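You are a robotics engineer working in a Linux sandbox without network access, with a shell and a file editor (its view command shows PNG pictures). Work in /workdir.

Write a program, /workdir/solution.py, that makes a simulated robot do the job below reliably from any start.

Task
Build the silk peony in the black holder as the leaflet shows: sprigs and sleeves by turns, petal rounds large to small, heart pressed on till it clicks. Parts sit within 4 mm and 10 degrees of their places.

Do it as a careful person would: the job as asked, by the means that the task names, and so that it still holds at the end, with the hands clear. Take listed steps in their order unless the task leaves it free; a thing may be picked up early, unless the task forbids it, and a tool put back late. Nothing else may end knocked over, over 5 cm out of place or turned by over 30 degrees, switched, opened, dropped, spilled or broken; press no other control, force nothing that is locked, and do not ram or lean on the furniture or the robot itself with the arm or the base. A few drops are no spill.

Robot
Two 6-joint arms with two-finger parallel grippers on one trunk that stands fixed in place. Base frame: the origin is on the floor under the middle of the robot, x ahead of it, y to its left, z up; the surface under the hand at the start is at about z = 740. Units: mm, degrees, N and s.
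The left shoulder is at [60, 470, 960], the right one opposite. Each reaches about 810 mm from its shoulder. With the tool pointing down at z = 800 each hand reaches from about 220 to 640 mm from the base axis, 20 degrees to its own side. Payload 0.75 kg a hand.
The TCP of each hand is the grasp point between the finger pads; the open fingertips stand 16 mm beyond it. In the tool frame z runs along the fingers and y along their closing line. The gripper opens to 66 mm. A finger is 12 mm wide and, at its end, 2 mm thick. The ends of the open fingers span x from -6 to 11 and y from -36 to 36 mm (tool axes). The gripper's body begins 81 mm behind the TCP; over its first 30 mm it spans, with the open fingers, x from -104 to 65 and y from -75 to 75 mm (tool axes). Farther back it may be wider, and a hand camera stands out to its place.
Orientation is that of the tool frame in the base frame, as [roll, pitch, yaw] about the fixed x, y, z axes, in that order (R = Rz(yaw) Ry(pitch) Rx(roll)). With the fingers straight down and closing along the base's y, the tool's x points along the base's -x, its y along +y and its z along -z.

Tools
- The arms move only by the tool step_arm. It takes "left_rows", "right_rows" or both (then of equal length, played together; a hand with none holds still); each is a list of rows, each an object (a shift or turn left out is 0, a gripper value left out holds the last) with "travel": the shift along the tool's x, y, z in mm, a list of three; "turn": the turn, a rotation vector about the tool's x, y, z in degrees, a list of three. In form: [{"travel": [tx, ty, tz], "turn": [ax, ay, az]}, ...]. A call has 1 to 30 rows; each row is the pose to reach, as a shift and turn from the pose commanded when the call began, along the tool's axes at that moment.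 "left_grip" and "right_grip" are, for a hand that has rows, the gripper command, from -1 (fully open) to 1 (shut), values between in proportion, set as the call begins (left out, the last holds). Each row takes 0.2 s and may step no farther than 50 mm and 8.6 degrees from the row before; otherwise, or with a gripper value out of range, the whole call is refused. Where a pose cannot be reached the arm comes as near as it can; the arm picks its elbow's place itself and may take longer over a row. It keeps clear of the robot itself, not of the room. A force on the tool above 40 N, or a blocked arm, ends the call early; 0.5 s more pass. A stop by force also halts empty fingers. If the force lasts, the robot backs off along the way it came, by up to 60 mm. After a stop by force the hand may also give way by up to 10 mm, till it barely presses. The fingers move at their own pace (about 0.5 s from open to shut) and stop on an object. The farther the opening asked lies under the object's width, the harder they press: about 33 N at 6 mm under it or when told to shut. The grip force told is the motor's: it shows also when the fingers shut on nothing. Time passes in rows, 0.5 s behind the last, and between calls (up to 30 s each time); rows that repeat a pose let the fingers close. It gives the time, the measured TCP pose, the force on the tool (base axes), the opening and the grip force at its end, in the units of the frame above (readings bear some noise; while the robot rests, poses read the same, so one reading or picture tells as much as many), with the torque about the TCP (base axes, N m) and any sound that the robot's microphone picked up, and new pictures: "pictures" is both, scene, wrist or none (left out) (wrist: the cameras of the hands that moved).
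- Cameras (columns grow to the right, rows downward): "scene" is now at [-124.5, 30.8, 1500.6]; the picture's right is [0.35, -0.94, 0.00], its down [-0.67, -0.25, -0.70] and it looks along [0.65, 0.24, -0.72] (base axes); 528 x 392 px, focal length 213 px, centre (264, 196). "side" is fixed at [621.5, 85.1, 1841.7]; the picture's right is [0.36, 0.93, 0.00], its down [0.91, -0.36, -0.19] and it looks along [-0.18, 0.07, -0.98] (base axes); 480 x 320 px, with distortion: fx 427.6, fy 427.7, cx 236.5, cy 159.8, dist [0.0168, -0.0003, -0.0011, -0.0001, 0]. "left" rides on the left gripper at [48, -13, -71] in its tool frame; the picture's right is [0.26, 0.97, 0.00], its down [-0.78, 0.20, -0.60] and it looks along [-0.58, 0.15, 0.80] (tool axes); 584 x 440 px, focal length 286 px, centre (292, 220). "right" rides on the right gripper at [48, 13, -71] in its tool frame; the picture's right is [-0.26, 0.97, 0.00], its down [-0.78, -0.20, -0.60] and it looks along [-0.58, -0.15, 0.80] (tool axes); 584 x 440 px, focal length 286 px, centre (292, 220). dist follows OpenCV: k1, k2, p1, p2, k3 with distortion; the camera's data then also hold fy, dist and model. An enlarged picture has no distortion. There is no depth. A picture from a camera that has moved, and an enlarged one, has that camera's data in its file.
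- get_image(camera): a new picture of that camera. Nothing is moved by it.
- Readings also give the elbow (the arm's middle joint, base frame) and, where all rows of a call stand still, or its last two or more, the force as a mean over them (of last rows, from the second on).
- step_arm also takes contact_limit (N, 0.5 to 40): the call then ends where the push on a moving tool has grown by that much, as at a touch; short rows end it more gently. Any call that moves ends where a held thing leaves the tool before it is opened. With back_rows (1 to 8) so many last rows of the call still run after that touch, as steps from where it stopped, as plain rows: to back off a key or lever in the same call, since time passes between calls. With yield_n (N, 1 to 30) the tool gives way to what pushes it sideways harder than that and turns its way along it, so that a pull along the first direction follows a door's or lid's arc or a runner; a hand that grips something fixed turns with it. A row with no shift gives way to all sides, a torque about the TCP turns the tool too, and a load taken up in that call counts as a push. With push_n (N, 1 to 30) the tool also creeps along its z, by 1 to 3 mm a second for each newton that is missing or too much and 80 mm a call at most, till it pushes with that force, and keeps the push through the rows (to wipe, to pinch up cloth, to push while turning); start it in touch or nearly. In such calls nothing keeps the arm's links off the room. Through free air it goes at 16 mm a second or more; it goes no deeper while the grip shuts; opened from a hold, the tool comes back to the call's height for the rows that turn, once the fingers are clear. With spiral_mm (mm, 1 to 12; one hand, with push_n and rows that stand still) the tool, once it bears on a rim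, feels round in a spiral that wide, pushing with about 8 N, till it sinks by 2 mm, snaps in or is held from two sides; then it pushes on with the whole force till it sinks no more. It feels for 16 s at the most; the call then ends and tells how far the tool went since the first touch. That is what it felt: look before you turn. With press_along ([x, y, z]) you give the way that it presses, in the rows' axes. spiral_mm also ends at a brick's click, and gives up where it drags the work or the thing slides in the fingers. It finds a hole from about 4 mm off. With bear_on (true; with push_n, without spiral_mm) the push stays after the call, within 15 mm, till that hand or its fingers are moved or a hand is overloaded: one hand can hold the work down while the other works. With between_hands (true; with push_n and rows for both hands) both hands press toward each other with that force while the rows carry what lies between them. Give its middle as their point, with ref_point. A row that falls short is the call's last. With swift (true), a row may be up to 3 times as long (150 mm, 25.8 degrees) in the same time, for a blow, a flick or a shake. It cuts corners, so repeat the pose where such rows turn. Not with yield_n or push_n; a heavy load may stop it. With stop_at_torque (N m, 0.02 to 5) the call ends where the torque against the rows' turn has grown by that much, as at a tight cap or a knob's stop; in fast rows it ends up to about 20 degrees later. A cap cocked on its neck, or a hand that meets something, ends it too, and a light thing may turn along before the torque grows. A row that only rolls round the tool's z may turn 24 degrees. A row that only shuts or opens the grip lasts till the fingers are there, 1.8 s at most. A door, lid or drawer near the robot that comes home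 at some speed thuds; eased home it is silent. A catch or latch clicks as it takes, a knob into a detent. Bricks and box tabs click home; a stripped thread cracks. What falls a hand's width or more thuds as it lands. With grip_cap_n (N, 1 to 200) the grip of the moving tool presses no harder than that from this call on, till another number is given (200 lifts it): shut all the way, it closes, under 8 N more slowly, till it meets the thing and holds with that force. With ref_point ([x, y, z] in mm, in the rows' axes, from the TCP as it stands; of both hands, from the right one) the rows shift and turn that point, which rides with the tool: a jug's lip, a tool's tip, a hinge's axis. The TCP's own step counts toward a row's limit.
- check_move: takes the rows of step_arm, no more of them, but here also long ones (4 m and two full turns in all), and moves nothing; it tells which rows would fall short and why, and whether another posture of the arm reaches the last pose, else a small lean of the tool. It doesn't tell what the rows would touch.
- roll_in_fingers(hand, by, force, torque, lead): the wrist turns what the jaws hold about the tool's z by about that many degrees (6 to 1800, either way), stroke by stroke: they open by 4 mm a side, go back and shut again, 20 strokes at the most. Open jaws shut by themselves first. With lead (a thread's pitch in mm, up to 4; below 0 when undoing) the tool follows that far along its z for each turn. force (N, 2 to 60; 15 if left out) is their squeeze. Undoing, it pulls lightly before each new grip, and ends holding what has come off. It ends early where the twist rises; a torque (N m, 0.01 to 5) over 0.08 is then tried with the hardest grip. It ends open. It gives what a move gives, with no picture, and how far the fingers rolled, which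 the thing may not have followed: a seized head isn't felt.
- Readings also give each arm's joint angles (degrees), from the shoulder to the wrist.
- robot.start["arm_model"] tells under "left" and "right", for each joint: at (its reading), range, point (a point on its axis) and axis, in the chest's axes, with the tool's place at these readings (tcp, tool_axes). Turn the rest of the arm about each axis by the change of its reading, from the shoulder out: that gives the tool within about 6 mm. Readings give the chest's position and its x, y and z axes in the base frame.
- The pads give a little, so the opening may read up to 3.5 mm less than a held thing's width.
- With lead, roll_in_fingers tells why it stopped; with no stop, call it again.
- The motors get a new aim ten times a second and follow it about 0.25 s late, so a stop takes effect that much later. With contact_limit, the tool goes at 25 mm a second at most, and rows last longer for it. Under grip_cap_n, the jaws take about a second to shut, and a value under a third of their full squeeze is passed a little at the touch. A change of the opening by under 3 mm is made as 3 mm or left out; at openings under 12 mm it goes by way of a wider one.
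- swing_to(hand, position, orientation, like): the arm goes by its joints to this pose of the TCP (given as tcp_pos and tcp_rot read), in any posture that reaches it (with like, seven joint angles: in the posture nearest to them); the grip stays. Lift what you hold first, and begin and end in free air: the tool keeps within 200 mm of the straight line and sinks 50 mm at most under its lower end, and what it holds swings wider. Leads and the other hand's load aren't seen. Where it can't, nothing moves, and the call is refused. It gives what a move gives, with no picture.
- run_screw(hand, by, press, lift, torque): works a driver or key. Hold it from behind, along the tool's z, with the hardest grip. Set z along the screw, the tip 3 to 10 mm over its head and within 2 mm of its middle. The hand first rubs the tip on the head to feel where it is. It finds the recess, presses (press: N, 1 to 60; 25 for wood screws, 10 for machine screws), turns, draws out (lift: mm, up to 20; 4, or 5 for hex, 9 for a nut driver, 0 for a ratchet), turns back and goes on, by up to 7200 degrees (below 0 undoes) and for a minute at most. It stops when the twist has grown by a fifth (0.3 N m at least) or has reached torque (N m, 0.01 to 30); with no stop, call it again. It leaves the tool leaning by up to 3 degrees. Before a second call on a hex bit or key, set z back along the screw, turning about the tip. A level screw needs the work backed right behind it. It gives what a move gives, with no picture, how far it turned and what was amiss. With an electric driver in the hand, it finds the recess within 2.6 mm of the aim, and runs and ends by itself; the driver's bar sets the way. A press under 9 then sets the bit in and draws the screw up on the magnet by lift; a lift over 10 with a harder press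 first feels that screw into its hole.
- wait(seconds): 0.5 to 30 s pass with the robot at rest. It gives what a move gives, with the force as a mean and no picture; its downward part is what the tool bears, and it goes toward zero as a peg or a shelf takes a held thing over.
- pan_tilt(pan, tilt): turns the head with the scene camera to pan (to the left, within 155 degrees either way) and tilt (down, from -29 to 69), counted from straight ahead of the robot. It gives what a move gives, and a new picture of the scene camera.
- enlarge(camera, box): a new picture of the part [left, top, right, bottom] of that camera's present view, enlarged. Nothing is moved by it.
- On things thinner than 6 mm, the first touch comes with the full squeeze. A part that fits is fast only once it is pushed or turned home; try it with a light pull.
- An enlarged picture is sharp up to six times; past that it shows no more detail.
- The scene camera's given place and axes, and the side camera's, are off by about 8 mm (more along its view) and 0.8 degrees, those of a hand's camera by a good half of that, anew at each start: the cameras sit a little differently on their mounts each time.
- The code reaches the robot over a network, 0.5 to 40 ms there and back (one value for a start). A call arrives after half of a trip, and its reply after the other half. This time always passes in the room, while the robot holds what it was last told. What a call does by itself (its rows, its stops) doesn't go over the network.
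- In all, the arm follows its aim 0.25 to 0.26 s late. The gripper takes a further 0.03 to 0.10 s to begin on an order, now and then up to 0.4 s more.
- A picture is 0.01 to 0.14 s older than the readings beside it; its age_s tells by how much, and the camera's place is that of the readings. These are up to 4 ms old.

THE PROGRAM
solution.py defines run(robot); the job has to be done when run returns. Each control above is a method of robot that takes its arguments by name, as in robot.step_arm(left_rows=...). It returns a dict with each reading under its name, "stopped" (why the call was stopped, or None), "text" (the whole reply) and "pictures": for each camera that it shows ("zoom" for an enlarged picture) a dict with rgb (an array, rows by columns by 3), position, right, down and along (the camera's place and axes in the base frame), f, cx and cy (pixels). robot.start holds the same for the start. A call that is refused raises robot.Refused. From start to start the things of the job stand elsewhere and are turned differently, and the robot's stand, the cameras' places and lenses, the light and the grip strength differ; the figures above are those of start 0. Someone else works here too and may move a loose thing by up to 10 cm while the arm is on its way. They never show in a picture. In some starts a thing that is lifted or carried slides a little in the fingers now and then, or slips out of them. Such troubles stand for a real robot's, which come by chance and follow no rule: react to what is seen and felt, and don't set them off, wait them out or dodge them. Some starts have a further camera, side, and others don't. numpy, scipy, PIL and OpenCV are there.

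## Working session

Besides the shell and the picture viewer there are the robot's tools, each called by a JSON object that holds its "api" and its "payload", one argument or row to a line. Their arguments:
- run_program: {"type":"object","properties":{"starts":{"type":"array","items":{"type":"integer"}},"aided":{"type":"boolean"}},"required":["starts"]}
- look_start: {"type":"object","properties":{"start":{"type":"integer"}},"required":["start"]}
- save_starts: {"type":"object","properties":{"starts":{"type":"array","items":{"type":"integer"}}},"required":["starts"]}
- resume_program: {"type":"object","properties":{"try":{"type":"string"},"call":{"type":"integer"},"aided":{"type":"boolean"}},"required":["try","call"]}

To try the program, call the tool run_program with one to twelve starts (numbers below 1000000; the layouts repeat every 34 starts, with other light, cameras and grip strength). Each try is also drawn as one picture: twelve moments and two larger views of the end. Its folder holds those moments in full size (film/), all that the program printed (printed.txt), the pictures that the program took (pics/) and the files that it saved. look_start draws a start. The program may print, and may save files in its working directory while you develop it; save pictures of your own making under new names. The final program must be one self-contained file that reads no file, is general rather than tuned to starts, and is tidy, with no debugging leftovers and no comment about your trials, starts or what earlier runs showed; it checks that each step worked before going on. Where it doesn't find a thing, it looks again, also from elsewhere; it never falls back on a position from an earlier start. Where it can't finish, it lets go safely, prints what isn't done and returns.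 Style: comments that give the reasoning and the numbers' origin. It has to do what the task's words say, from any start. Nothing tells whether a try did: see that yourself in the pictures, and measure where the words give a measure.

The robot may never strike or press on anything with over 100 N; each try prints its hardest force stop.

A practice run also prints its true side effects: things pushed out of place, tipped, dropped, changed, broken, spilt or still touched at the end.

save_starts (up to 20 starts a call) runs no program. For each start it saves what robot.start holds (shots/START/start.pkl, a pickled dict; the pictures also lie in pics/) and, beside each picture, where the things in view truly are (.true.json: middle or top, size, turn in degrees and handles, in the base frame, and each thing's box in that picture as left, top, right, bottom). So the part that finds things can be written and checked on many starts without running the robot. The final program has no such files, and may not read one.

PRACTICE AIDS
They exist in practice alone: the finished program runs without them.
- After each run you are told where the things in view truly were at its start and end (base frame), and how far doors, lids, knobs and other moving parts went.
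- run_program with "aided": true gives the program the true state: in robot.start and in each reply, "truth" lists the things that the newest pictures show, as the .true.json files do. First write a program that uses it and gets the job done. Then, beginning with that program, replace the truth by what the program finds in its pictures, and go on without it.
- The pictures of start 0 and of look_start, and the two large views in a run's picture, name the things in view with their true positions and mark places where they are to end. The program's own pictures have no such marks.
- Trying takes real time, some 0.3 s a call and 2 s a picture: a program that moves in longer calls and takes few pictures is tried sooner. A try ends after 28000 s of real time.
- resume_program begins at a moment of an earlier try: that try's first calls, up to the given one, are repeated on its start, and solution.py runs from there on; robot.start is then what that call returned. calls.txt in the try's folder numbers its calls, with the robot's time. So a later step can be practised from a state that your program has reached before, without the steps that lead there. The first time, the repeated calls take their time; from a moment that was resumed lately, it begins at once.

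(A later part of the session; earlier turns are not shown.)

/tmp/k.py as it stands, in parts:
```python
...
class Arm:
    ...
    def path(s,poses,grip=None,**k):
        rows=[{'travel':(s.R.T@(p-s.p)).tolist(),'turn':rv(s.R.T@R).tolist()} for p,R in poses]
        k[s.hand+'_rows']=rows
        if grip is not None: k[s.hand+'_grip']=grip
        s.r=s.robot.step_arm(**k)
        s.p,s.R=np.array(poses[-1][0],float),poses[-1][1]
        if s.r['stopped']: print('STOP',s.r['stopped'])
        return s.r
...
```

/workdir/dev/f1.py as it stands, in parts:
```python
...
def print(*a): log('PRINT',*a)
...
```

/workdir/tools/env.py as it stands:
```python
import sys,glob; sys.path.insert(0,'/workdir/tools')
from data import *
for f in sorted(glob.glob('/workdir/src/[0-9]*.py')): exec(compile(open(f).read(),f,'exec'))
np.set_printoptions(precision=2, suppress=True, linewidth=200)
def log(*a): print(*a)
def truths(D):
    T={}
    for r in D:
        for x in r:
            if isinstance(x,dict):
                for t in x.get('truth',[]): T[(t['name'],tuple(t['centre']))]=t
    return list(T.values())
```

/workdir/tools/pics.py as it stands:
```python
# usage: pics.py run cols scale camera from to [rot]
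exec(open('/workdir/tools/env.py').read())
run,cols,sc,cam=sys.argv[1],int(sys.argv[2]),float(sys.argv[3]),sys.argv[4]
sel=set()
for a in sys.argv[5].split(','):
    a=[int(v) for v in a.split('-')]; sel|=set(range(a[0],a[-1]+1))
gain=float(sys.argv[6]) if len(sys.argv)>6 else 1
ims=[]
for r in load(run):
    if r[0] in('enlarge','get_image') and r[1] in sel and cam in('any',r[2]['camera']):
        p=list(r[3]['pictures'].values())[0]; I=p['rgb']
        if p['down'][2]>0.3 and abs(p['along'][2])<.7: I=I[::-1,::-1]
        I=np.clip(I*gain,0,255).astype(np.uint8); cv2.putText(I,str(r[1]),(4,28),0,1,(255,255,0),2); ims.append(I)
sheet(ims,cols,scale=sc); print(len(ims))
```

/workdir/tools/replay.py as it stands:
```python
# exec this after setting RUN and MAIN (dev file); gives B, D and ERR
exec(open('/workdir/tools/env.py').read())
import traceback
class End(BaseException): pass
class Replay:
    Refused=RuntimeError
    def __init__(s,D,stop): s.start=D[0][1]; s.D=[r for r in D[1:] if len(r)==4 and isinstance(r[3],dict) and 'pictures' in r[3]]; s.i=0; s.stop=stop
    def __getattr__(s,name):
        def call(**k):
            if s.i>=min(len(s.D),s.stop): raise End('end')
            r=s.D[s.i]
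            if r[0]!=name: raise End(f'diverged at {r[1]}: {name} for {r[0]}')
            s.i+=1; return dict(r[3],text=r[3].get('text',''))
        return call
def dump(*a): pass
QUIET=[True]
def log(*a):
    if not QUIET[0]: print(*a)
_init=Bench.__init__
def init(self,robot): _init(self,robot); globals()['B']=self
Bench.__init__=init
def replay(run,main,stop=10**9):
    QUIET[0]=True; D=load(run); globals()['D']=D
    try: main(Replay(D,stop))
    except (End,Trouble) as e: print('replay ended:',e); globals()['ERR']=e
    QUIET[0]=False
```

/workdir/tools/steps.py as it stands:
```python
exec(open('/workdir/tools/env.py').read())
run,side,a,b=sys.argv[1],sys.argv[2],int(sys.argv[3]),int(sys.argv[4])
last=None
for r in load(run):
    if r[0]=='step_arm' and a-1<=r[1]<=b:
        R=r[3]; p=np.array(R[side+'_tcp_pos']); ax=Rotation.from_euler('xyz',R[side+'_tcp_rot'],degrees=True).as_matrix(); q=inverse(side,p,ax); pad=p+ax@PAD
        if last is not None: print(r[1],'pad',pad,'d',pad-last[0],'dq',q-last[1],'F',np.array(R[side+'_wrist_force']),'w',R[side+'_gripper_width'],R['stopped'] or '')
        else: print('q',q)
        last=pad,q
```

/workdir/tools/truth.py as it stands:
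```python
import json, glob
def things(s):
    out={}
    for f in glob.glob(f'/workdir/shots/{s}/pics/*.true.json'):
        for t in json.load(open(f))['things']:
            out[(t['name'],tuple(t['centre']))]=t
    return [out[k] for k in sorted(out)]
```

View /workdir/view/b.png

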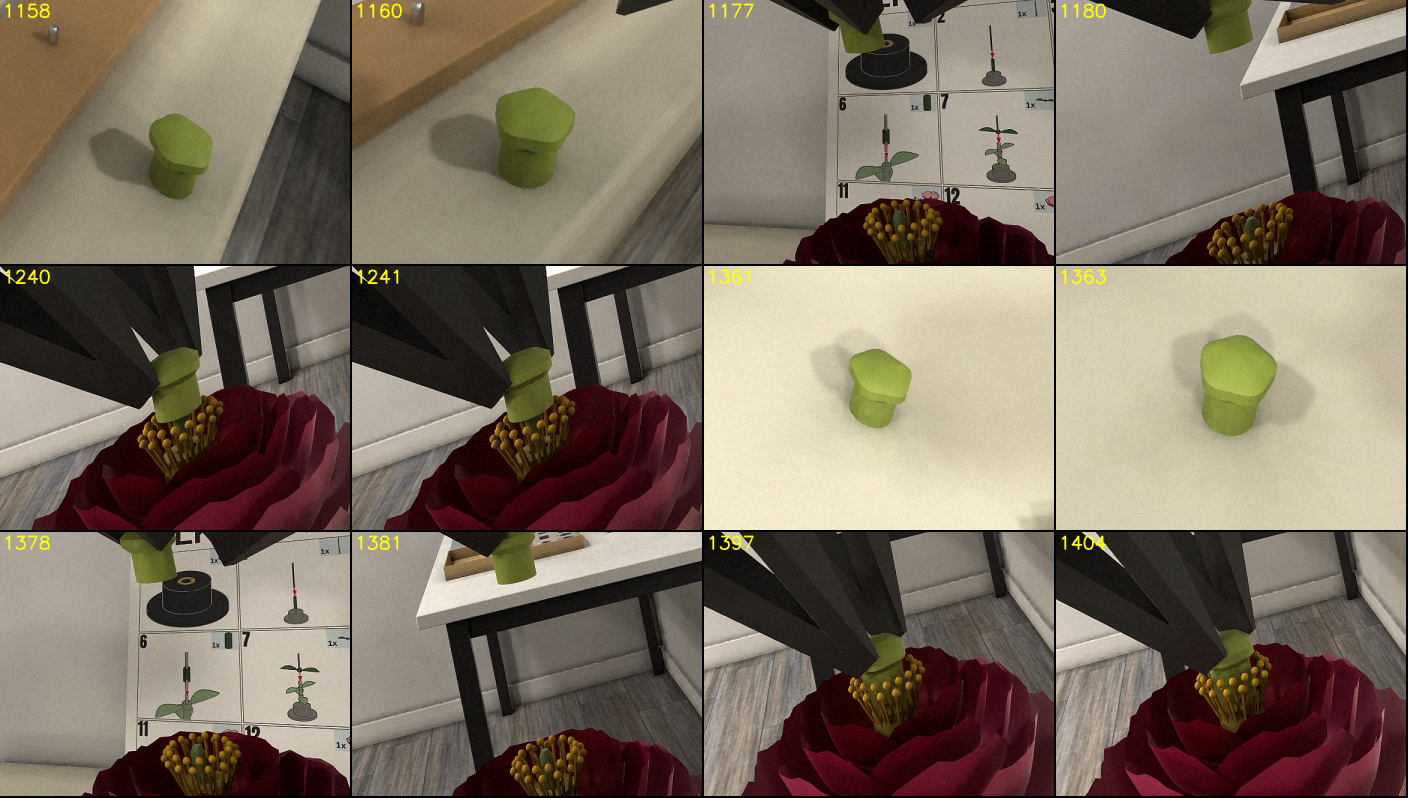

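View /workdir/view/a.png

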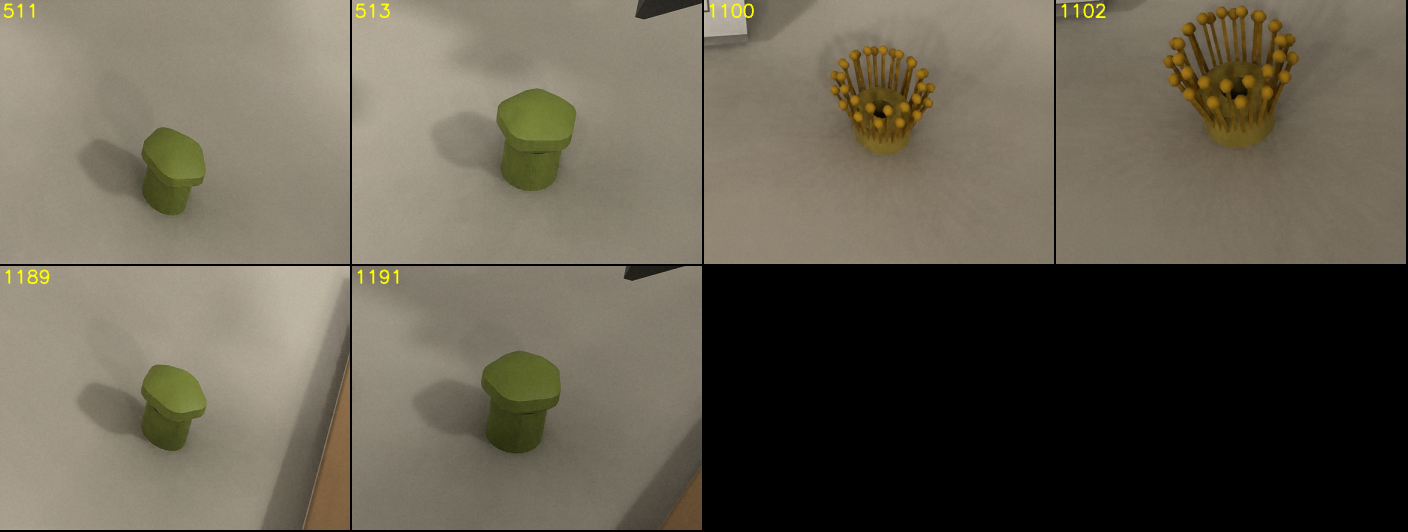

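```bash
cd /workdir; python3 tools/steps.py 050_start89 left 1065 1099; grep -E "^(108[2-9]|109[0-9]) " runs/050_start89/log.txt | cut -c1-200; python3 tools/pics.py 050_start89 4 0.6 any 1060-1064,1087; cp view/a.png view/b.png; grep -v -e survey -e travel runs/050_start96/log.txt | awk '$1>340 && $1<420' | cut -c1-200;  python3 tools/pics.py 050_start96 4 0.6 any 340-420 1.3
```

```text
q [ 52.4   57.89  50.19 -27.32  71.2   93.25]
1066 pad [486.72  63.57 770.81] d [ 0.95 -1.47 -9.41] dq [-0.01  1.6  -1.36  0.08 -0.03  0.07] F [-13.3  16.7   3.3] w 53.6 
1067 pad [488.76  61.11 763.61] d [ 2.04 -2.46 -7.2 ] dq [-0.02  1.37 -1.31 -0.03 -0.31  0.1 ] F [-4.6  5.7  2.9] w 53.6 
1068 pad [490.07  58.83 762.32] d [ 1.31 -2.28 -1.3 ] dq [ 0.01  0.14 -0.02 -0.07 -0.79  0.54] F [ 1.  -2.4  3.7] w 53.6 
1069 pad [488.35  61.01 754.71] d [-1.72  2.18 -7.61] dq [-0.03 -0.09  1.68 -0.17 -1.48  0.63] F [ 2.7 -6.2  3.6] w 53.6 
1070 pad [487.9   62.09 751.21] d [-0.45  1.09 -3.5 ] dq [-0.02  0.43 -0.16 -0.02  0.11  0.01] F [-11.8  14.3   4. ] w 53.6 
1071 pad [489.34  62.52 750.22] d [ 1.45  0.43 -0.99] dq [-0.07  0.28 -0.3  -0.21  0.01 -0.  ] F [-2.2  2.8  3.5] w 39.1 
1072 pad [479.01  74.61 795.21] d [-10.34  12.09  44.98] dq [ 0.04 -6.97  4.82  0.78  3.61 -1.97] F [ 12.2 -14.   -3.9] w 38.4 
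1073 pad [ 492.47  193.34 1045.37] d [ 13.46 118.73 250.17] dq [-18.89 -40.2   20.21  24.89  -3.46 -90.41] F [ 5.1 -3.7  3.9] w 35.0 
1074 pad [ 492.02  193.96 1038.17] d [-0.45  0.62 -7.21] dq [-0.06 -0.04  1.37  0.05 -1.14 -0.13] F [11.1 -7.6  5.7] w 35.0 
1075 pad [ 492.22  194.42 1038.57] d [0.2  0.45 0.4 ] dq [-0.11 -0.09  0.07  0.13 -0.09  0.13] F [12.8 -9.4  4.4] w 35.0 
1076 pad [ 492.14  194.3  1038.77] d [-0.08 -0.11  0.2 ] dq [ 0.02 -0.07  0.09 -0.01 -0.12  0.03] F [12.9 -9.3  4.3] w 35.0 
1077 pad [ 491.86  194.83 1039.27] d [-0.28  0.53  0.5 ] dq [ 0.03 -0.1   0.05 -0.16  0.06  0.18] F [ 9.5 -6.9  2.2] w 35.0 
1078 pad [ 491.86  195.13 1039.37] d [0.  0.3 0.1] dq [-0.03 -0.03  0.03  0.01  0.   -0.04] F [ 8.4 -5.1  1.6] w 35.0 
1080 pad [ 491.88  195.32 1040.18] d [0.02 0.19 0.8 ] dq [-0.02 -0.09  0.    0.01 -0.01 -0.02] F [ 6.4 -3.2  1. ] w 35.0 
1081 pad [ 491.91  195.4  1040.28] d [0.02 0.09 0.1 ] dq [-0.01 -0.08  0.12 -0.   -0.14 -0.01] F [ 6.7 -4.   0.4] w 35.0 
1085 pad [ 290.4   524.46 1058.91] d [-201.5   329.06   18.63] dq [-45.03 -42.95  39.58   0.38  17.43  -1.93] F [8.6 0.4 4.2] w 35.0 
1086 pad [ 289.25  524.65 1058.32] d [-1.15  0.19 -0.6 ] dq [-0.12 -0.07  0.14  0.02  0.13 -0.12] F [6.4 0.  3.3] w 35.0 
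1096 pad [ 288.75  524.75 1058.22] d [-0.5  0.1 -0.1] dq [-0.06 -0.09  0.08  0.01  0.01 -0.06] F [-1.6 -0.7 -1.8] w 66.0 
1097 pad [349.49 338.72 847.38] d [  60.74 -186.03 -210.84] dq [ 19.18  34.93  13.72  35.44 -35.38  30.36] F [2.7 0.8 5. ] w 66.0 
1099 pad [468.08 310.18 957.07] d [118.58 -28.54 109.69] dq [ 12.16  12.76 -47.22 -30.61  32.37  45.88] F [-12.6   4.6  -4.2] w 66.0 
1082 1551s TROUBLE the underside of the 42 mm petal round is not in sight
1084 1553s travel left [-12.24 -30.02 115.07  -1.34  85.09  -0.07] 1
1085 1556s travel right [-10.29 -30.43 114.56  -1.33  83.06  -2.89] 1
1087 1561s confirm ('round', 56) 15.0
1095 1561s survey [('stamen', [510.0, 424.0, 747.0]), ('heart', [445.0, -209.0, 756.0]), ('holder', [487.0, 190.0, 780.0])] 1
1096 1566s HEARD ['heard: thud, thud, thud, thud']
1096 1566s travel left [  7.25   5.84 129.05  34.09  49.56  30.57] 1
1097 1569s HEARD ['heard: thud']
1098 1569s search [('stamen', [510.0, 426.0, 747.0])]
1098 1569s travel left [19.63 18.45 80.66  3.   82.41 76.75] 1
3
344 487s inspect sprig [ 469.32 -218.09  751.8 ] [-1.68  7.91  3.3 ] 0.08417664269640034
350 493s down [-0.92 -0.97 -3.72] [ 0.15 -0.12  0.07] [ 3.9  3.3  4.1  4.7  6.3 10.5]
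351 494s gripped sprig 11.5 82.0 18 [-0.32 -0.   -0.95] [ 9.07  0.   21.57]
360 506s down [1.66 1.25 1.61] [ 0.85 -0.6   0.44] [3.6 3.2 4.  3.4 3.9 4.4 5.5]
368 521s inspect sprig [425.64  14.75 752.25] [ 1.64 -0.25  3.75] 0.15952401684998108
375 527s down [ 0.44 -0.05  0.25] [-0.16 -0.17  0.24] [3.  4.1 5.4 5.2 4.9 4.4 5.7]
376 528s gripped sprig 15.7 22.0 40 [-0.64 -0.   -0.76] [ 7.77 -0.   18.01]
376 528s TROUBLE the sprig was not gripped
381 536s confirm ('sleeve', 0) 12.0
389 536s relocate sprig right [ 467.  -228.   748.5] [433.   15.  748.5] 52.0
394 546s inspect sprig [ 466.07 -228.49  750.32] [-0.93 -0.49  1.82] 0.019368700067296768
401 553s down [-1.08  0.24 -0.11] [0.13 0.01 0.29] [3.9 4.5 5.6 4.5 4.4 3.8 3.7]
402 554s gripped sprig 13.8 112.0 18 [-0.31 -0.   -0.95] [ 4.43  0.   18.85]
413 568s down [-1.5  -0.61  0.29] [ 0.61 -0.14  0.18] [3.1 4.3 2.  3.9 3.  4.3 3.4 4.5 6.2]
417 576s HEARD ['heard: thud, thud, thud, thud']
16
```

View /workdir/view/b.png

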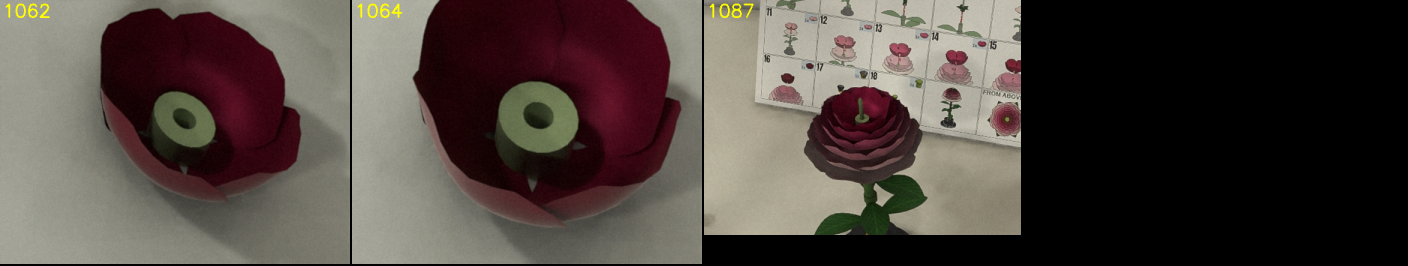

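View /workdir/view/a.png

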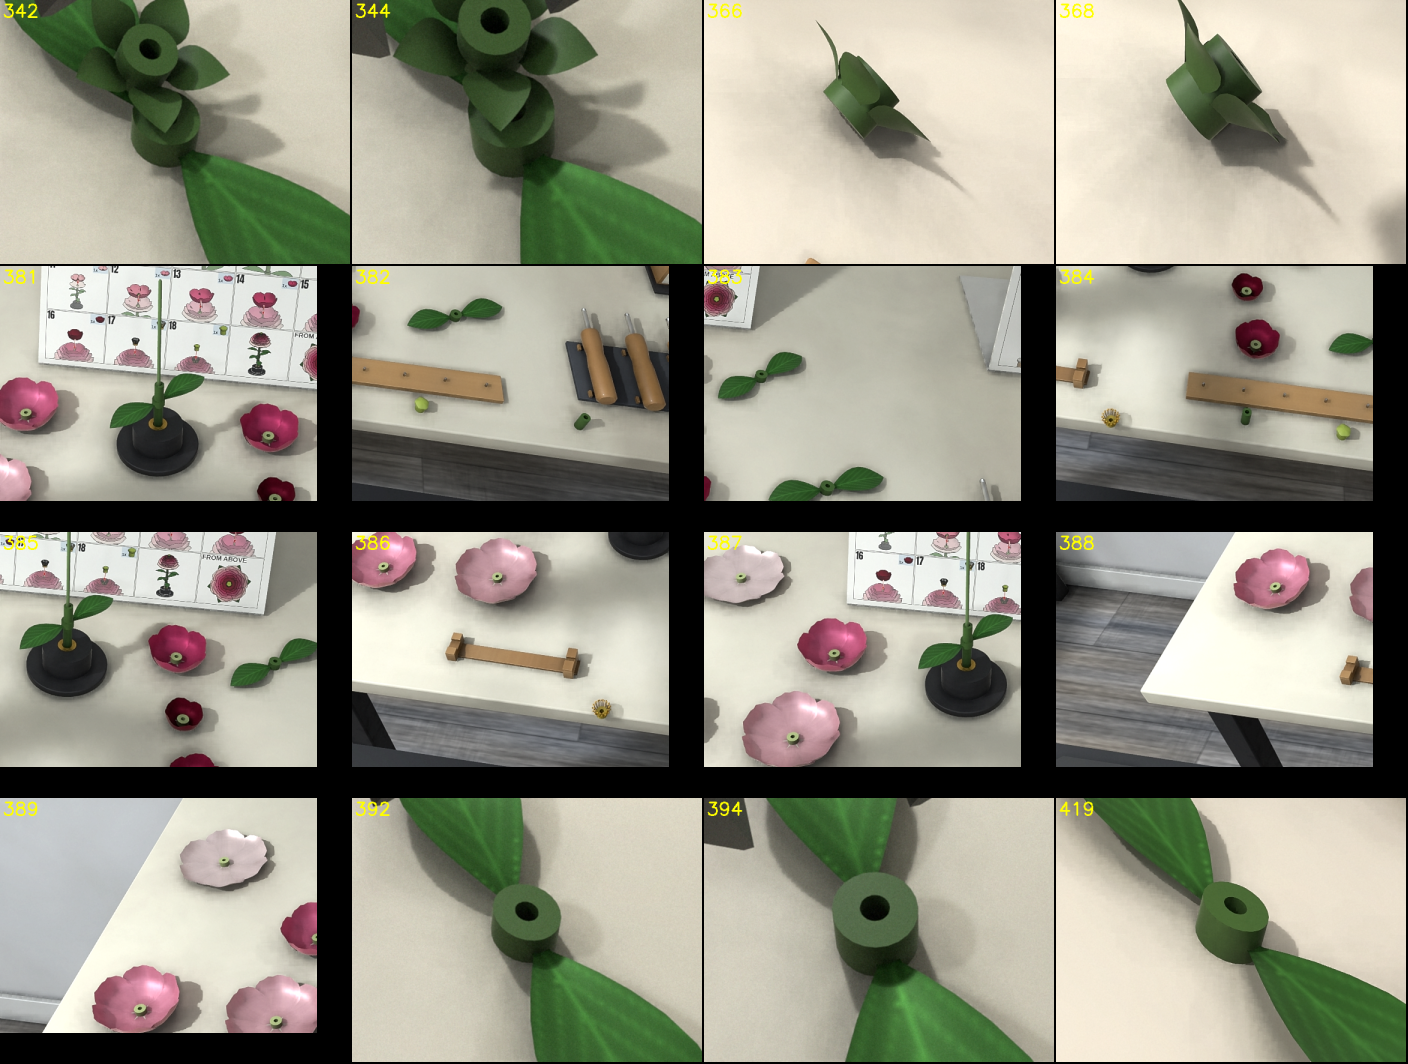

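```bash
cd /workdir; grep -v -e survey -e travel runs/050_start77/log.txt | awk '$1>=436 && $1<=520' | cut -c1-140 | grep -v enter; grep -v -e survey -e travel runs/050_start68/log.txt | awk '($1>=560 && $1<=635)||($1>=668&&$1<=745)' | cut -c1-140 | grep -v enter;  python3 tools/pics.py 050_start77 4 0.6 any 337-341,440-460,490-500 1.3; cp view/a.png view/b.png; python3 tools/pics.py 050_start68 4 0.6 any 110-115,565-580,612-620,672-690 1.3
```

```text
436 555s outline sleeve [317.78  88.47 743.63] [-0.75  0.66  0.02] 0.09015196010964839
436 555s inspect sleeve [317.78  88.47 743.63] [ -4.52   7.56 -18.37] 0.09015196010964839
441 561s outline sleeve [317.33  88.36 742.78] [-0.74  0.67  0.04] 0.21594568972252995
441 561s inspect sleeve [317.33  88.36 742.78] [ 0.52 -0.89 -2.72] 0.21594568972252995
447 567s down [ 0.64 -0.77  0.3 ] [ 0.24 -0.03 -0.39] [3.3 3.3 3.9 3.7 4.5 3.5]
448 568s gripped sleeve 9.4 -41.85998876180942 -15 [-0.97  0.   -0.26] [13.78 -0.   15.62]
453 577s watch [(10, 205), (90, 205)]
459 590s sight sleeve mouth [-0.27 -0.27  0.54] 0.34 end [ 0.87 -2.59 -0.87] 0.16
467 597s above 2 [ 0.21 -0.29 -0.52]
474 603s TROUBLE the sleeve did not go in
480 616s confirm ('sprig', 0) 18.0
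492 625s watch [(10, 205), (90, 205)]
498 638s sight sleeve mouth [ 0.15 -0.    0.73] 0.35 end [ 0.97 -2.78 -0.75] 0.04
518 655s above 13 [-0.6  -0.61  3.29]
560 798s gripped sleeve 9.7 -59.25985239979299 18 [-0.3  -0.   -0.95] [ 6.82  0.   25.71]
565 805s watch [(25, 205), (95, 205)]
571 818s sight sleeve mouth [ 0.01 -0.27  0.7 ] 0.52 end [ 1.39 -0.64  0.56] 0.15
587 832s above 10 [ 0.26 -0.35 -1.47]
594 838s TROUBLE the sleeve did not go in
599 849s confirm ('sprig', 0) 19.0
611 857s watch [(30, 205), (100, 230)]
617 870s sight sleeve mouth [0.59 1.14 0.88] 0.57 end [1.8  0.47 0.85] 0.03
630 881s above 7 [ 0.4  -0.05 -1.07]
668 934s watch [(25, 205), (95, 205)]
674 947s sight calyx mouth [-0.56 -0.8   0.6 ] 0.34 end [ 2.52 -1.15  0.52] 0.09
694 963s above 13 [ 0.26  0.36 -0.71]
701 969s TROUBLE the calyx did not go in
706 980s confirm ('sleeve', 0) 19.0
718 988s watch [(30, 205), (100, 230)]
724 1002s sight calyx mouth [0.7  0.2  0.82] 0.73 end [ 2.93 -0.62  0.83] 0.21
732 1009s above 2 [ 0.33 -0.15 -2.47]
744 1022s led 78.5 [-0.24  0.58 78.77]
7
7
```

View /workdir/view/b.png

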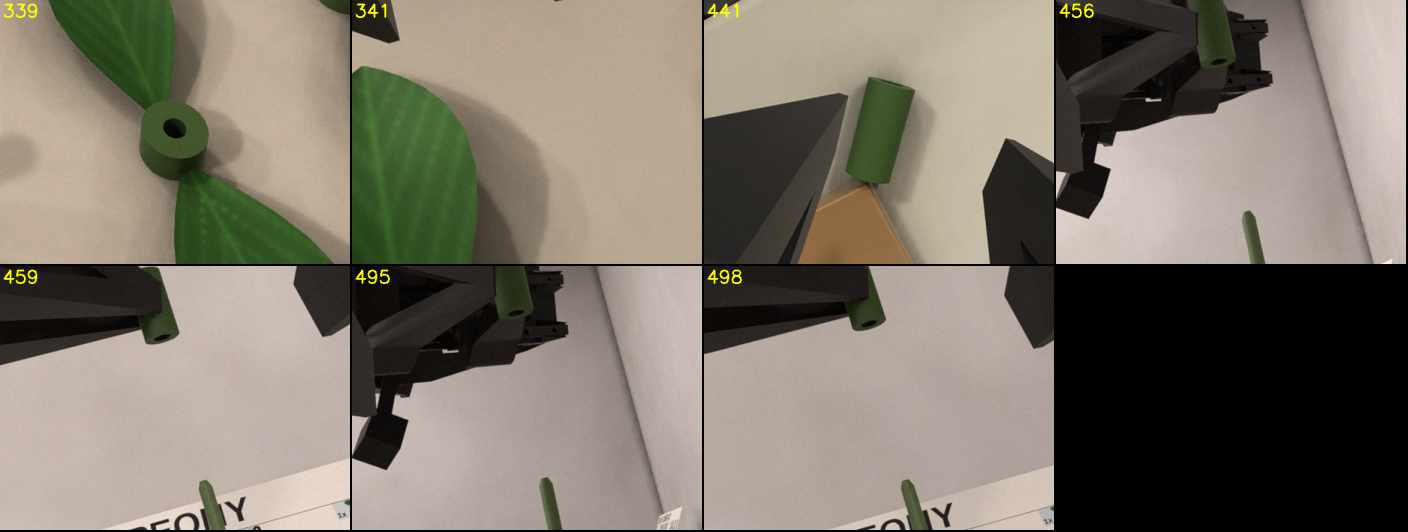

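View /workdir/view/a.png

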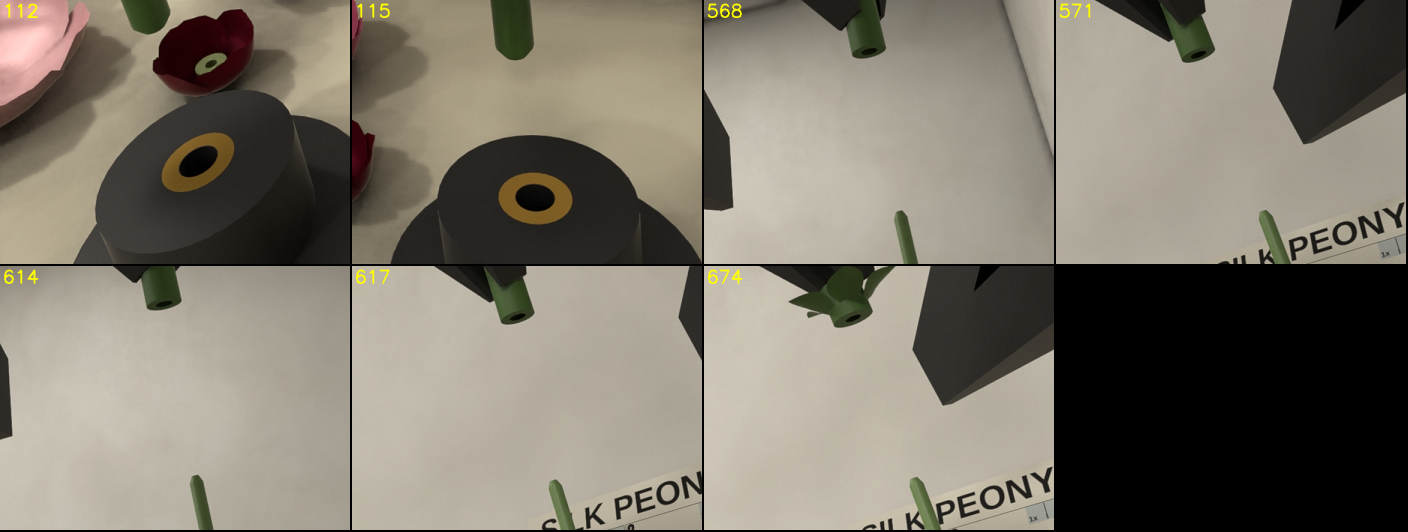

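```bash
cd /workdir; python3 tools/pics.py 050_start90 4 0.6 any 555-559,573-577,592-596,1102-1107 1.3; cp view/a.png view/b.png; python3 tools/pics.py 050_start100 4 0.6 any 70-74,99-103,911-915,929-933,959-963 1.3; grep -h -B1 -E "gripped (70|84|98) mm" runs/0[345]*/log.txt | grep -v '^--' | paste - - | sed -E 's/.*down (\[[^]]*\]).*gripped ([0-9]+) mm petal round ([0-9.]+) [-0-9.]+ ([-0-9]+).*/\2 \4 \3 \1/' | sort -n -k1,1 -k2,2 | column -c 200
```

```text
8
10bash: column: command not found
```

View /workdir/view/b.png

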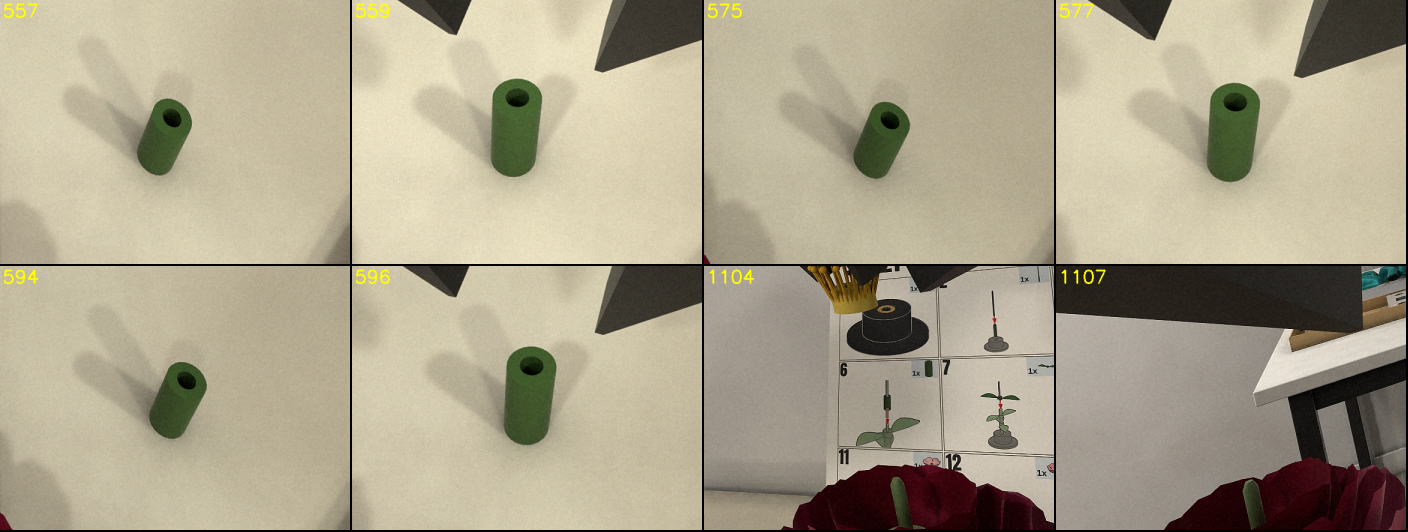

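View /workdir/view/a.png

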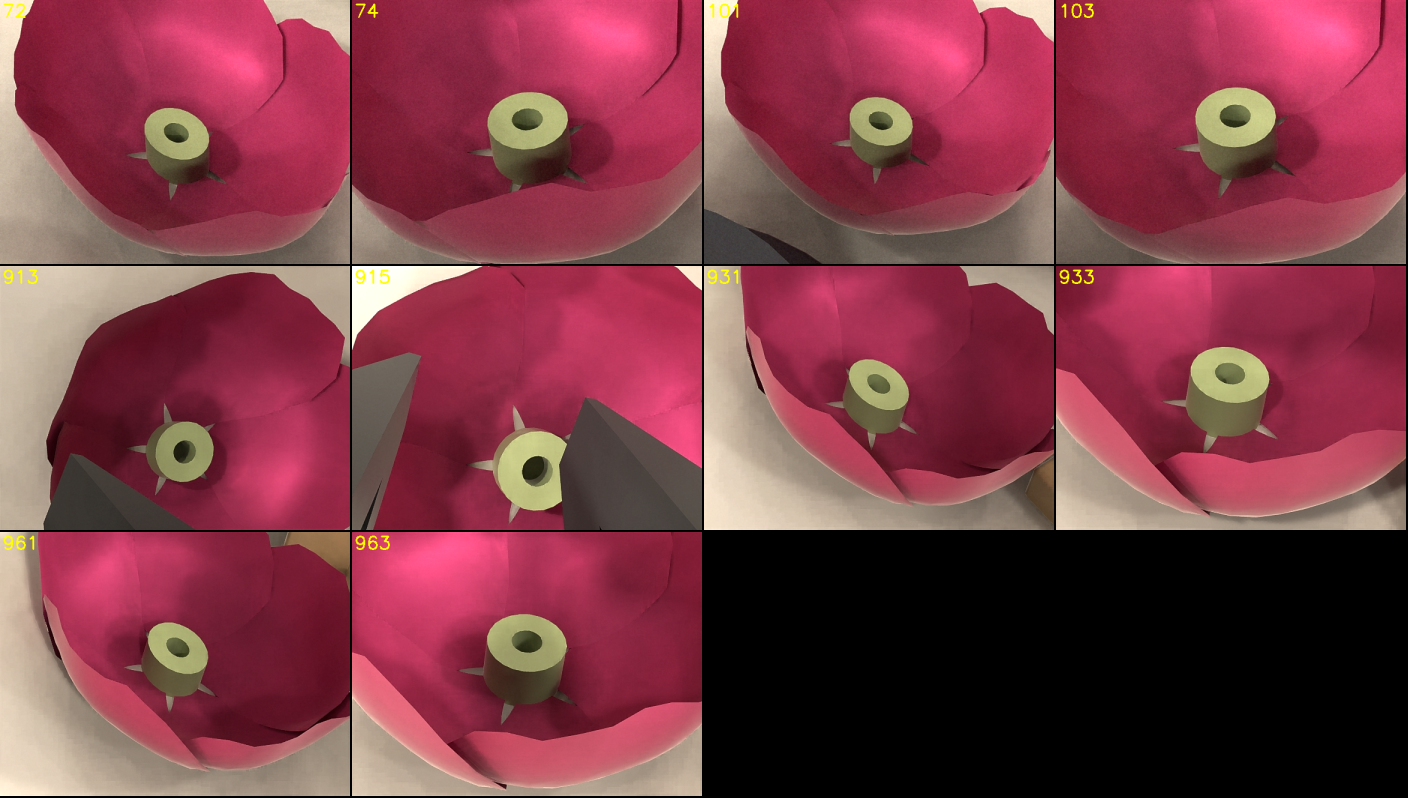

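```bash
cd /workdir; grep -h -B1 -E "gripped (70|84|98) mm" runs/0[345]*/log.txt | grep -v '^--' | paste - - | sed -E 's/.*down (\[[^]]*\]).*gripped ([0-9]+) mm petal round ([0-9.]+) [-0-9.]+ ([-0-9]+).*/\2 \4 \3 \1/' | sort -n -k1,1 -k2,2 | paste - - -; cat tools/dry.sh; cat tools/dry.py; cat tools/mkstate.py; ls states; for r in 90 77 89; do grep -E " (draw|pinched|drawn) " runs/050_start$r/log.txt | cut -c1-150; done
```

```text
70 18 11.8 [0.73 0.92 0.4 ]	70 18 12.0 [-0.2   1.39  0.43]	70 18 12.2 [-0.15  1.01 -0.65]
70 24 11.8 [ 0.27  0.19 -0.24]	70 24 11.8 [ 0.74 -0.17 -0.35]	70 24 11.8 [-0.08 -0.48 -0.2 ]
70 24 11.8 [-1.59  1.86  0.16]	70 24 11.8 [-1.98  1.92 -0.61]	70 30 11.5 [-0.56 -0.36 -0.39]
70 30 11.7 [-0.37 -0.44 -1.49]	70 30 11.7 [-1.81  0.89 -0.46]	70 30 11.8 [ 0.05  1.05 -0.18]
70 30 11.8 [ 0.43  0.11 -0.55]	70 30 12.0 [-0.41 -0.33 -0.73]	70 30 12.2 [ 0.44 -1.22 -0.72]
70 30 12.2 [-0.56 -0.17  0.43]	70 30 12.4 [-1.29 -0.3  -1.11]	70 34 0.0 [-1.13  0.78 -1.19]
70 34 0.0 [-1.31  1.69 -0.63]	70 34 0.0 [-1.5   2.29 -1.08]	70 34 11.5 [-2.41  1.39 -0.97]
70 37 0.0 [-0.87  1.83 -2.34]	70 37 0.0 [-1.36 -0.75 -2.08]	70 37 0.0 [-1.43  4.01 -3.77]
70 40 0.0 [-1.42 -0.42 -3.39]	70 40 12.3 [-2.44  1.61 -2.92]	70 40 12.4 [-3.45  1.73 -4.63]
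84 18 11.7 [0.1  0.1  0.29]	84 18 12.2 [ 0.44 -0.49 -0.59]	84 18 12.4 [-0.14  0.25  0.16]
84 18 12.4 [-2.12  0.15 -0.97]	84 24 12.2 [-0.63 -0.68 -0.19]	84 24 12.2 [-1.12  0.03 -1.06]
84 24 12.5 [-1.52  0.28 -0.67]	84 24 12.5 [-2.05  0.87 -0.28]	84 30 11.6 [ 0.09 -0.17 -0.46]
84 30 12.5 [-2.11  0.26 -0.31]	84 34 11.8 [-0.76  0.23 -0.67]	84 34 12.2 [-0.36  0.44 -0.82]
84 34 12.2 [-1.17  0.34 -0.85]	98 18 11.6 [-0.76  0.43 -0.21]	98 18 11.7 [-0.31 -0.05 -0.19]
98 18 11.7 [-0.65 -0.69 -0.16]	98 18 11.8 [-0.62  0.53 -0.02]	98 18 11.9 [-0.98 -0.6  -0.6 ]
98 18 12.5 [-0.59 -0.14 -0.26]	98 24 11.8 [ 0.07  0.15 -0.59]	98 24 11.8 [-2.28 -0.02 -0.33]
98 30 11.8 [-1.17  0.47 -0.72]	98 34 11.8 [-0.38  0.54 -0.42]	98 34 12.3 [-1.89  0.58 -0.45]
cd /workdir; export OMP_NUM_THREADS=1 OPENBLAS_NUM_THREADS=1
echo "$@" | tr ' ' '\n' | timeout 570 xargs -P2 -n1 python3 -W ignore tools/dry.py 2>&1 | cut -c1-200
# dry.py layouts...: the whole plan on a perfect robot
exec(open('/workdir/tools/env.py').read())
import pickle,time,os,traceback
VERB=os.environ.get('V')
LOG=[]
def log(*a):
    LOG.append(a)
    if VERB and a[0] in('relocate','blocked','TROUBLE','gripped','watch'): print('  ',*a)
def dump(*a): pass
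class Rec: n=0
class Mock:
    Refused=KeyError
    def __init__(s,start): s.start=start; s.r=dict(start,text='heard: snap',stopped=None); s.width=13; s.calls=0
    def set(s,side,p,a):
        q=inverse(side,p,a,np.delete(s.r[side+'_joint angles'],2))
        s.r=dict(s.r); s.r[side+'_tcp_pos']=p; s.r[side+'_tcp_rot']=Rotation.from_matrix(a).as_euler('xyz',degrees=True); s.r[side+'_joint angles']=np.insert(q,2,0)
    def step_arm(s,**k):
        s.calls+=1
        for side in('left','right'):
            if side+'_rows' in k:
                p=np.array(s.r[side+'_tcp_pos']); a=Rotation.from_euler('xyz',s.r[side+'_tcp_rot'],degrees=True).as_matrix(); row=k[side+'_rows'][-1]
                s.set(side,p+a@row['travel'],a@turn(row['turn']))
                if side+'_grip' in k: s.r[side+'_gripper_width']=(1-k[side+'_grip'])*33 or s.width
        return s.r
    def swing_to(s,hand,position,orientation,like):
        s.set(hand,np.array(position),Rotation.from_euler('xyz',orientation,degrees=True).as_matrix()); return s.r
Arm.look=lambda *a:None
class Dry(Florist):
    def press(s,*a): pass
    def inspect(s,arm,part,views):
        if hasattr(part,'lie'):
            part.axis=part.lie; part.top=at_height(part.top,TABLE+HUB_RADIUS[part.kind])+part.axis*HUB_HEIGHT[part.kind]/2; del part.lie
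    def take(s,arm,part,grasp):
        s.robot.width=grasp.width; s.takes+=1; s.tilts.append(grasp.tilt); return super().take(arm,part,grasp)
    def sight(s):
        s.right.set_opening(66)
        for j in s.watch_poses(): s.travel(s.right,j)
        return s.mouth()
    def confirm(s):
        for arm in s.arms: s.park(arm)
    def scene_views(s): s.confirm()
    def survey(s,v): pass
def dry(n):
    global B
    parts,room,start=pickle.load(open(f'/workdir/states/{n}.pkl','rb')); LOG.clear()
    B=Dry(Mock(start)); B.takes=0; B.tilts=[]; B.confirm(); B.parts,B.room=parts,room; t=time.time(); out='ok'
    try:
        while B.done<len(STEPS): B.attempt(B.step)
    except Trouble as e: out=f'FAIL at {B.done}: {e}'
    print(n,out,'takes',B.takes,'draws',sum(a[0]=='draw' for a in LOG),'blocked',sorted({str(a[1])[:5] for a in LOG if a[0]=='blocked'}),'troubles',[str(a[1]) for a in LOG if a[0]=='TROUBLE'][:1],'tilt>33:',sum(t>33 for t in B.tilts),f'{time.time()-t:.0f}s',flush=True)
if __name__=='__main__':
    for n in sys.argv[1:]: dry(n)
# calibrated states of runs, for dry runs
exec(open('/workdir/tools/replay.py').read())
import pickle,os
os.makedirs('/workdir/states',exist_ok=True)
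from truth import things
NM={'stem holder':'holder','flower stem':'stem','leaf sprig':'sprig','stem sleeve':'sleeve','calyx':'calyx','petal round':'round','stamen ring':'stamen','flower heart':'heart'}
for run in sys.argv[1:]:
    D=load(run); s=int(run.split('start')[1])
    V=[View(r[3]['pictures']['zoom'],*told_pose(r[3]['pictures']['zoom'])) for r in D[:14] if r[0]=='enlarge']
    sc=[r for r in D if r[0]=='portrait']
    if sc:
        for v in V: v.place,v.axes=sc[0][2]
    S=Survey(V,table_colour(V)); R=Room(S)
    kinds=[(p.kind,p.width) for p in S.parts]; want=STEPS+[('holder',0)]
    odd=[(k,kinds.count(k)) for k in set(kinds+want) if kinds.count(k)!=want.count(k)]
    worst=[]
    for t in things(s%34):
        k=NM.get(t['name'])
        if not k: continue
        c=[p for p in S.parts if p.kind==k and (k!='round' or p.width==t['size'][0])]
        if not c or k=='stem': continue
        p=min(c,key=lambda p:norm(p.top[:2]-t['centre'][:2])); worst.append((round(norm(p.top[:2]-t['centre'][:2])),str(p)))
        if t['tilt']>60: p.lie=heading(t['yaw']+90)
    print(run,odd,sorted(worst)[-2:])
    pickle.dump((S.parts,R,D[0][1]),open(f'/workdir/states/{s%34}.pkl','wb'))
10.pkl
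11.pkl
12.pkl
13.pkl
14.pkl
15.pkl
16.pkl
17.pkl
18.pkl
19.pkl
2.pkl
3.pkl
4.pkl
5.pkl
6.pkl
7.pkl
8.pkl
96 146s draw 70 mm petal round left [634.14  10.31 747.5 ] 0 35
107 164s pinched 0.3 28.7 [-18.5, 15.1, 3.8]
109 166s drawn [-2.15  1.    6.72] [596.48  41.19 753.28] [18.4, -13.8, -1.6] 0.5
110 168s drawn [ 1.99 -1.04  6.22] [572.82  58.85 753.78] [15.3, -11.1, -2.8] 0.3
111 169s drawn [ 3.78 -2.44  6.07] [571.04  60.26 753.93] [-0.1, 1.3, -3.9] 0.3
69 100s draw 70 mm petal round left [615.85  45.97 747.5 ] 0 35
80 133s pinched 0.5 28.0 [-8.8, 4.5, 3.9]
82 135s drawn [-0.63  0.84  7.79] [575.93  76.07 752.21] [15.8, -10.7, 0.2] 0.5
83 136s drawn [ 1.29 -1.27  7.03] [554.13  93.33 752.97] [14.0, -10.7, -4.5] 0.5
84 137s drawn [ 2.69 -2.39  6.85] [552.73  94.46 753.15] [5.4, -4.2, -5.5] 0.5
125 185s draw 122 mm petal round left [757.41 536.65 747.5 ] 0 25
137 203s pinched 0.8 0.0 [-0.5, -0.1, 2.8]
139 205s drawn [ 0.88 -0.62 11.59] [679.88 529.95 739.41] [22.4, 2.2, -2.0] 0.0
140 207s drawn [ 6.78  0.07 11.78] [649.1  526.88 739.22] [18.9, 1.7, -6.4] 0.8
141 208s drawn [ 1.14 -0.25  2.61] [654.74 527.19 748.39] [-4.2, 0.1, -5.1] 0.8
154 214s draw 122 mm petal round left [755.41 536.65 747.5 ] 0 25
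163 230s pinched 0.0 21.6 [-23.3, -2.5, 2.9]
165 232s drawn [ 0.51 -0.43 12.15] [678.25 529.73 738.85] [22.1, 2.9, -2.1] 0.0
166 234s drawn [ 5.11  1.31 10.83] [648.77 525.61 740.17] [18.9, 2.2, -5.8] 0.0
167 235s drawn [3.7  1.11 5.59] [650.18 525.81 745.41] [-1.7, -0.1, -6.3] 0.0
180 241s draw 122 mm petal round left [755.41 536.65 747.5 ] 0 25
190 258s pinched 0.0 0.1 [-2.3, -0.4, 3.0]
192 259s drawn [ 0.43 -0.39 11.81] [678.33 529.69 739.19] [22.6, 1.4, -2.5] 0.0
193 261s drawn [ 6.35 -0.16 11.9 ] [647.53 527.08 739.1 ] [19.0, 1.9, -6.6] 0.0
194 262s drawn [ 2.83 -0.25  4.75] [651.05 527.17 746.25] [-0.6, 0.0, -7.1] 0.0
207 268s draw 122 mm petal round left [755.41 538.65 747.5 ] 0 25
218 286s pinched 0.0 0.0 [-22.5, -2.6, 2.9]
220 288s drawn [ 1.32 -0.6  11.77] [677.47 531.68 739.23] [22.2, 2.7, -2.8] 0.0
221 290s drawn [ 5.33  0.04 11.68] [648.57 528.59 739.32] [18.7, 2.2, -6.1] 0.0
222 291s drawn [2.4  1.18 3.9 ] [651.51 527.45 747.1 ] [-0.6, 1.8, -6.7] 0.0
235 297s draw 122 mm petal round left [750.42 537.65 747.5 ] 0 25
247 315s pinched 0.0 22.1 [-21.5, -2.4, 4.2]
249 317s drawn [ 0.11  0.72 12.21] [673.68 529.42 738.79] [21.2, 1.8, -2.6] 0.0
250 318s drawn [ 5.24  0.64 10.36] [643.66 527.07 740.64] [18.3, 1.4, -5.8] 0.0
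251 320s drawn [2.9  0.22 4.18] [646.   527.48 746.82] [-1.1, 0.7, -7.4] 0.0
264 326s draw 122 mm petal round left [753.42 538.65 747.5 ] 0 25
275 343s pinched 0.0 0.1 [-4.0, -0.9, 3.0]
277 345s drawn [ 1.55 -0.47 11.74] [675.24 531.54 739.26] [21.5, 1.7, -3.2] 0.0
278 347s drawn [ 4.8   0.23 11.53] [647.11 528.37 739.47] [19.2, 2.4, -6.1] 0.0
279 348s drawn [4.04 0.14 3.84] [647.87 528.46 747.16] [-0.6, -0.5, -6.7] 0.0
92 146s draw 70 mm petal round left [619.23   1.75 747.5 ] 0 35
102 161s pinched 2.8 9.3 [0.6, 0.4, 2.2]
104 163s drawn [ 1.56 -0.43 13.09] [578.57  34.92 746.91] [16.3, -13.3, -0.4] 4.7
105 165s drawn [ 2.31 -1.55  5.57] [558.65  52.09 754.43] [14.5, -11.9, -3.2] 3.4
106 166s drawn [ 2.74 -1.98  4.96] [558.22  52.52 755.04] [-3.0, 1.2, -3.1] 3.1
```

```bash
cd /workdir; python3 tools/pics.py 050_start77 4 0.6 left 69-87,125-143,264-281 1.2; cat tools/truth.py; python3 - <<'E'
import sys; sys.path.insert(0,'/workdir/tools')
from truth import things
for n in (9,28):
    for t in things(n): print(n,t['name'],t['centre'],t['size'],round(t['tilt']),round(t['yaw']))
E
```

```text
10
import json, glob
def things(s):
    out={}
    for f in glob.glob(f'/workdir/shots/{s}/pics/*.true.json'):
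        for t in json.load(open(f))['things']:
            out[(t['name'],tuple(t['centre']))]=t
    return [out[k] for k in sorted(out)]
9 calyx [570.0, -83.0, 746.0] [32.0, 32.0, 12.0] 0 94
9 flower stem [343.0, 249.0, 757.0] [11.0, 11.0, 236.0] 90 174
9 leaf sprig [445.0, -167.0, 746.0] [140.0, 32.0, 12.0] 0 94
9 leaf sprig [509.0, -131.0, 746.0] [140.0, 32.0, 12.0] 0 -92
9 leaf sprig [624.0, -148.0, 746.0] [140.0, 32.0, 12.0] 0 76
9 petal round [450.0, 49.0, 752.0] [56.0, 53.0, 23.0] 0 64
9 petal round [468.0, 388.0, 751.0] [112.0, 107.0, 23.0] 0 -78
9 petal round [497.0, 546.0, 754.0] [98.0, 93.0, 28.0] 0 -43
9 petal round [534.0, 0.0, 750.0] [42.0, 40.0, 19.0] 0 -96
9 petal round [617.0, 358.0, 754.0] [84.0, 80.0, 29.0] 0 44
9 petal round [627.0, 40.0, 753.0] [70.0, 67.0, 27.0] 0 10
9 petal round [776.0, 532.0, 747.0] [122.0, 116.0, 13.0] 0 151
9 stamen ring [471.0, -243.0, 748.0] [22.0, 22.0, 15.0] 75 -133
9 stem holder [550.0, 174.0, 760.0] [100.0, 100.0, 40.0] 0 42
9 stem sleeve [337.0, 78.0, 745.0] [11.0, 11.0, 22.0] 90 -132
9 stem sleeve [375.0, -167.0, 759.0] [11.0, 11.0, 22.0] 0 -139
28 calyx [476.0, -206.0, 753.0] [32.0, 32.0, 12.0] 17 -37
28 flower stem [358.0, 202.0, 757.0] [11.0, 11.0, 236.0] 90 180
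28 leaf sprig [412.0, -223.0, 746.0] [140.0, 32.0, 12.0] 0 90
28 leaf sprig [473.0, -219.0, 746.0] [140.0, 32.0, 12.0] 0 94
28 leaf sprig [636.0, -153.0, 746.0] [140.0, 32.0, 12.0] 0 -50
28 petal round [437.0, -62.0, 752.0] [56.0, 53.0, 23.0] 0 61
28 petal round [476.0, 447.0, 754.0] [98.0, 93.0, 28.0] 0 133
28 petal round [482.0, 285.0, 751.0] [112.0, 107.0, 23.0] 0 132
28 petal round [527.0, -46.0, 750.0] [42.0, 40.0, 19.0] 0 -63
28 petal round [622.0, 271.0, 754.0] [84.0, 80.0, 29.0] 0 100
28 petal round [627.0, -33.0, 753.0] [70.0, 67.0, 27.0] 0 15
28 petal round [752.0, 436.0, 747.0] [122.0, 116.0, 13.0] 0 136
28 stem holder [595.0, 99.0, 760.0] [100.0, 100.0, 40.0] 0 -66
28 stem sleeve [327.0, -55.0, 751.0] [11.0, 11.0, 22.0] 0 111
28 stem sleeve [330.0, -357.0, 751.0] [11.0, 11.0, 22.0] 0 110
28 stem sleeve [440.0, 79.0, 751.0] [11.0, 11.0, 22.0] 0 93
```

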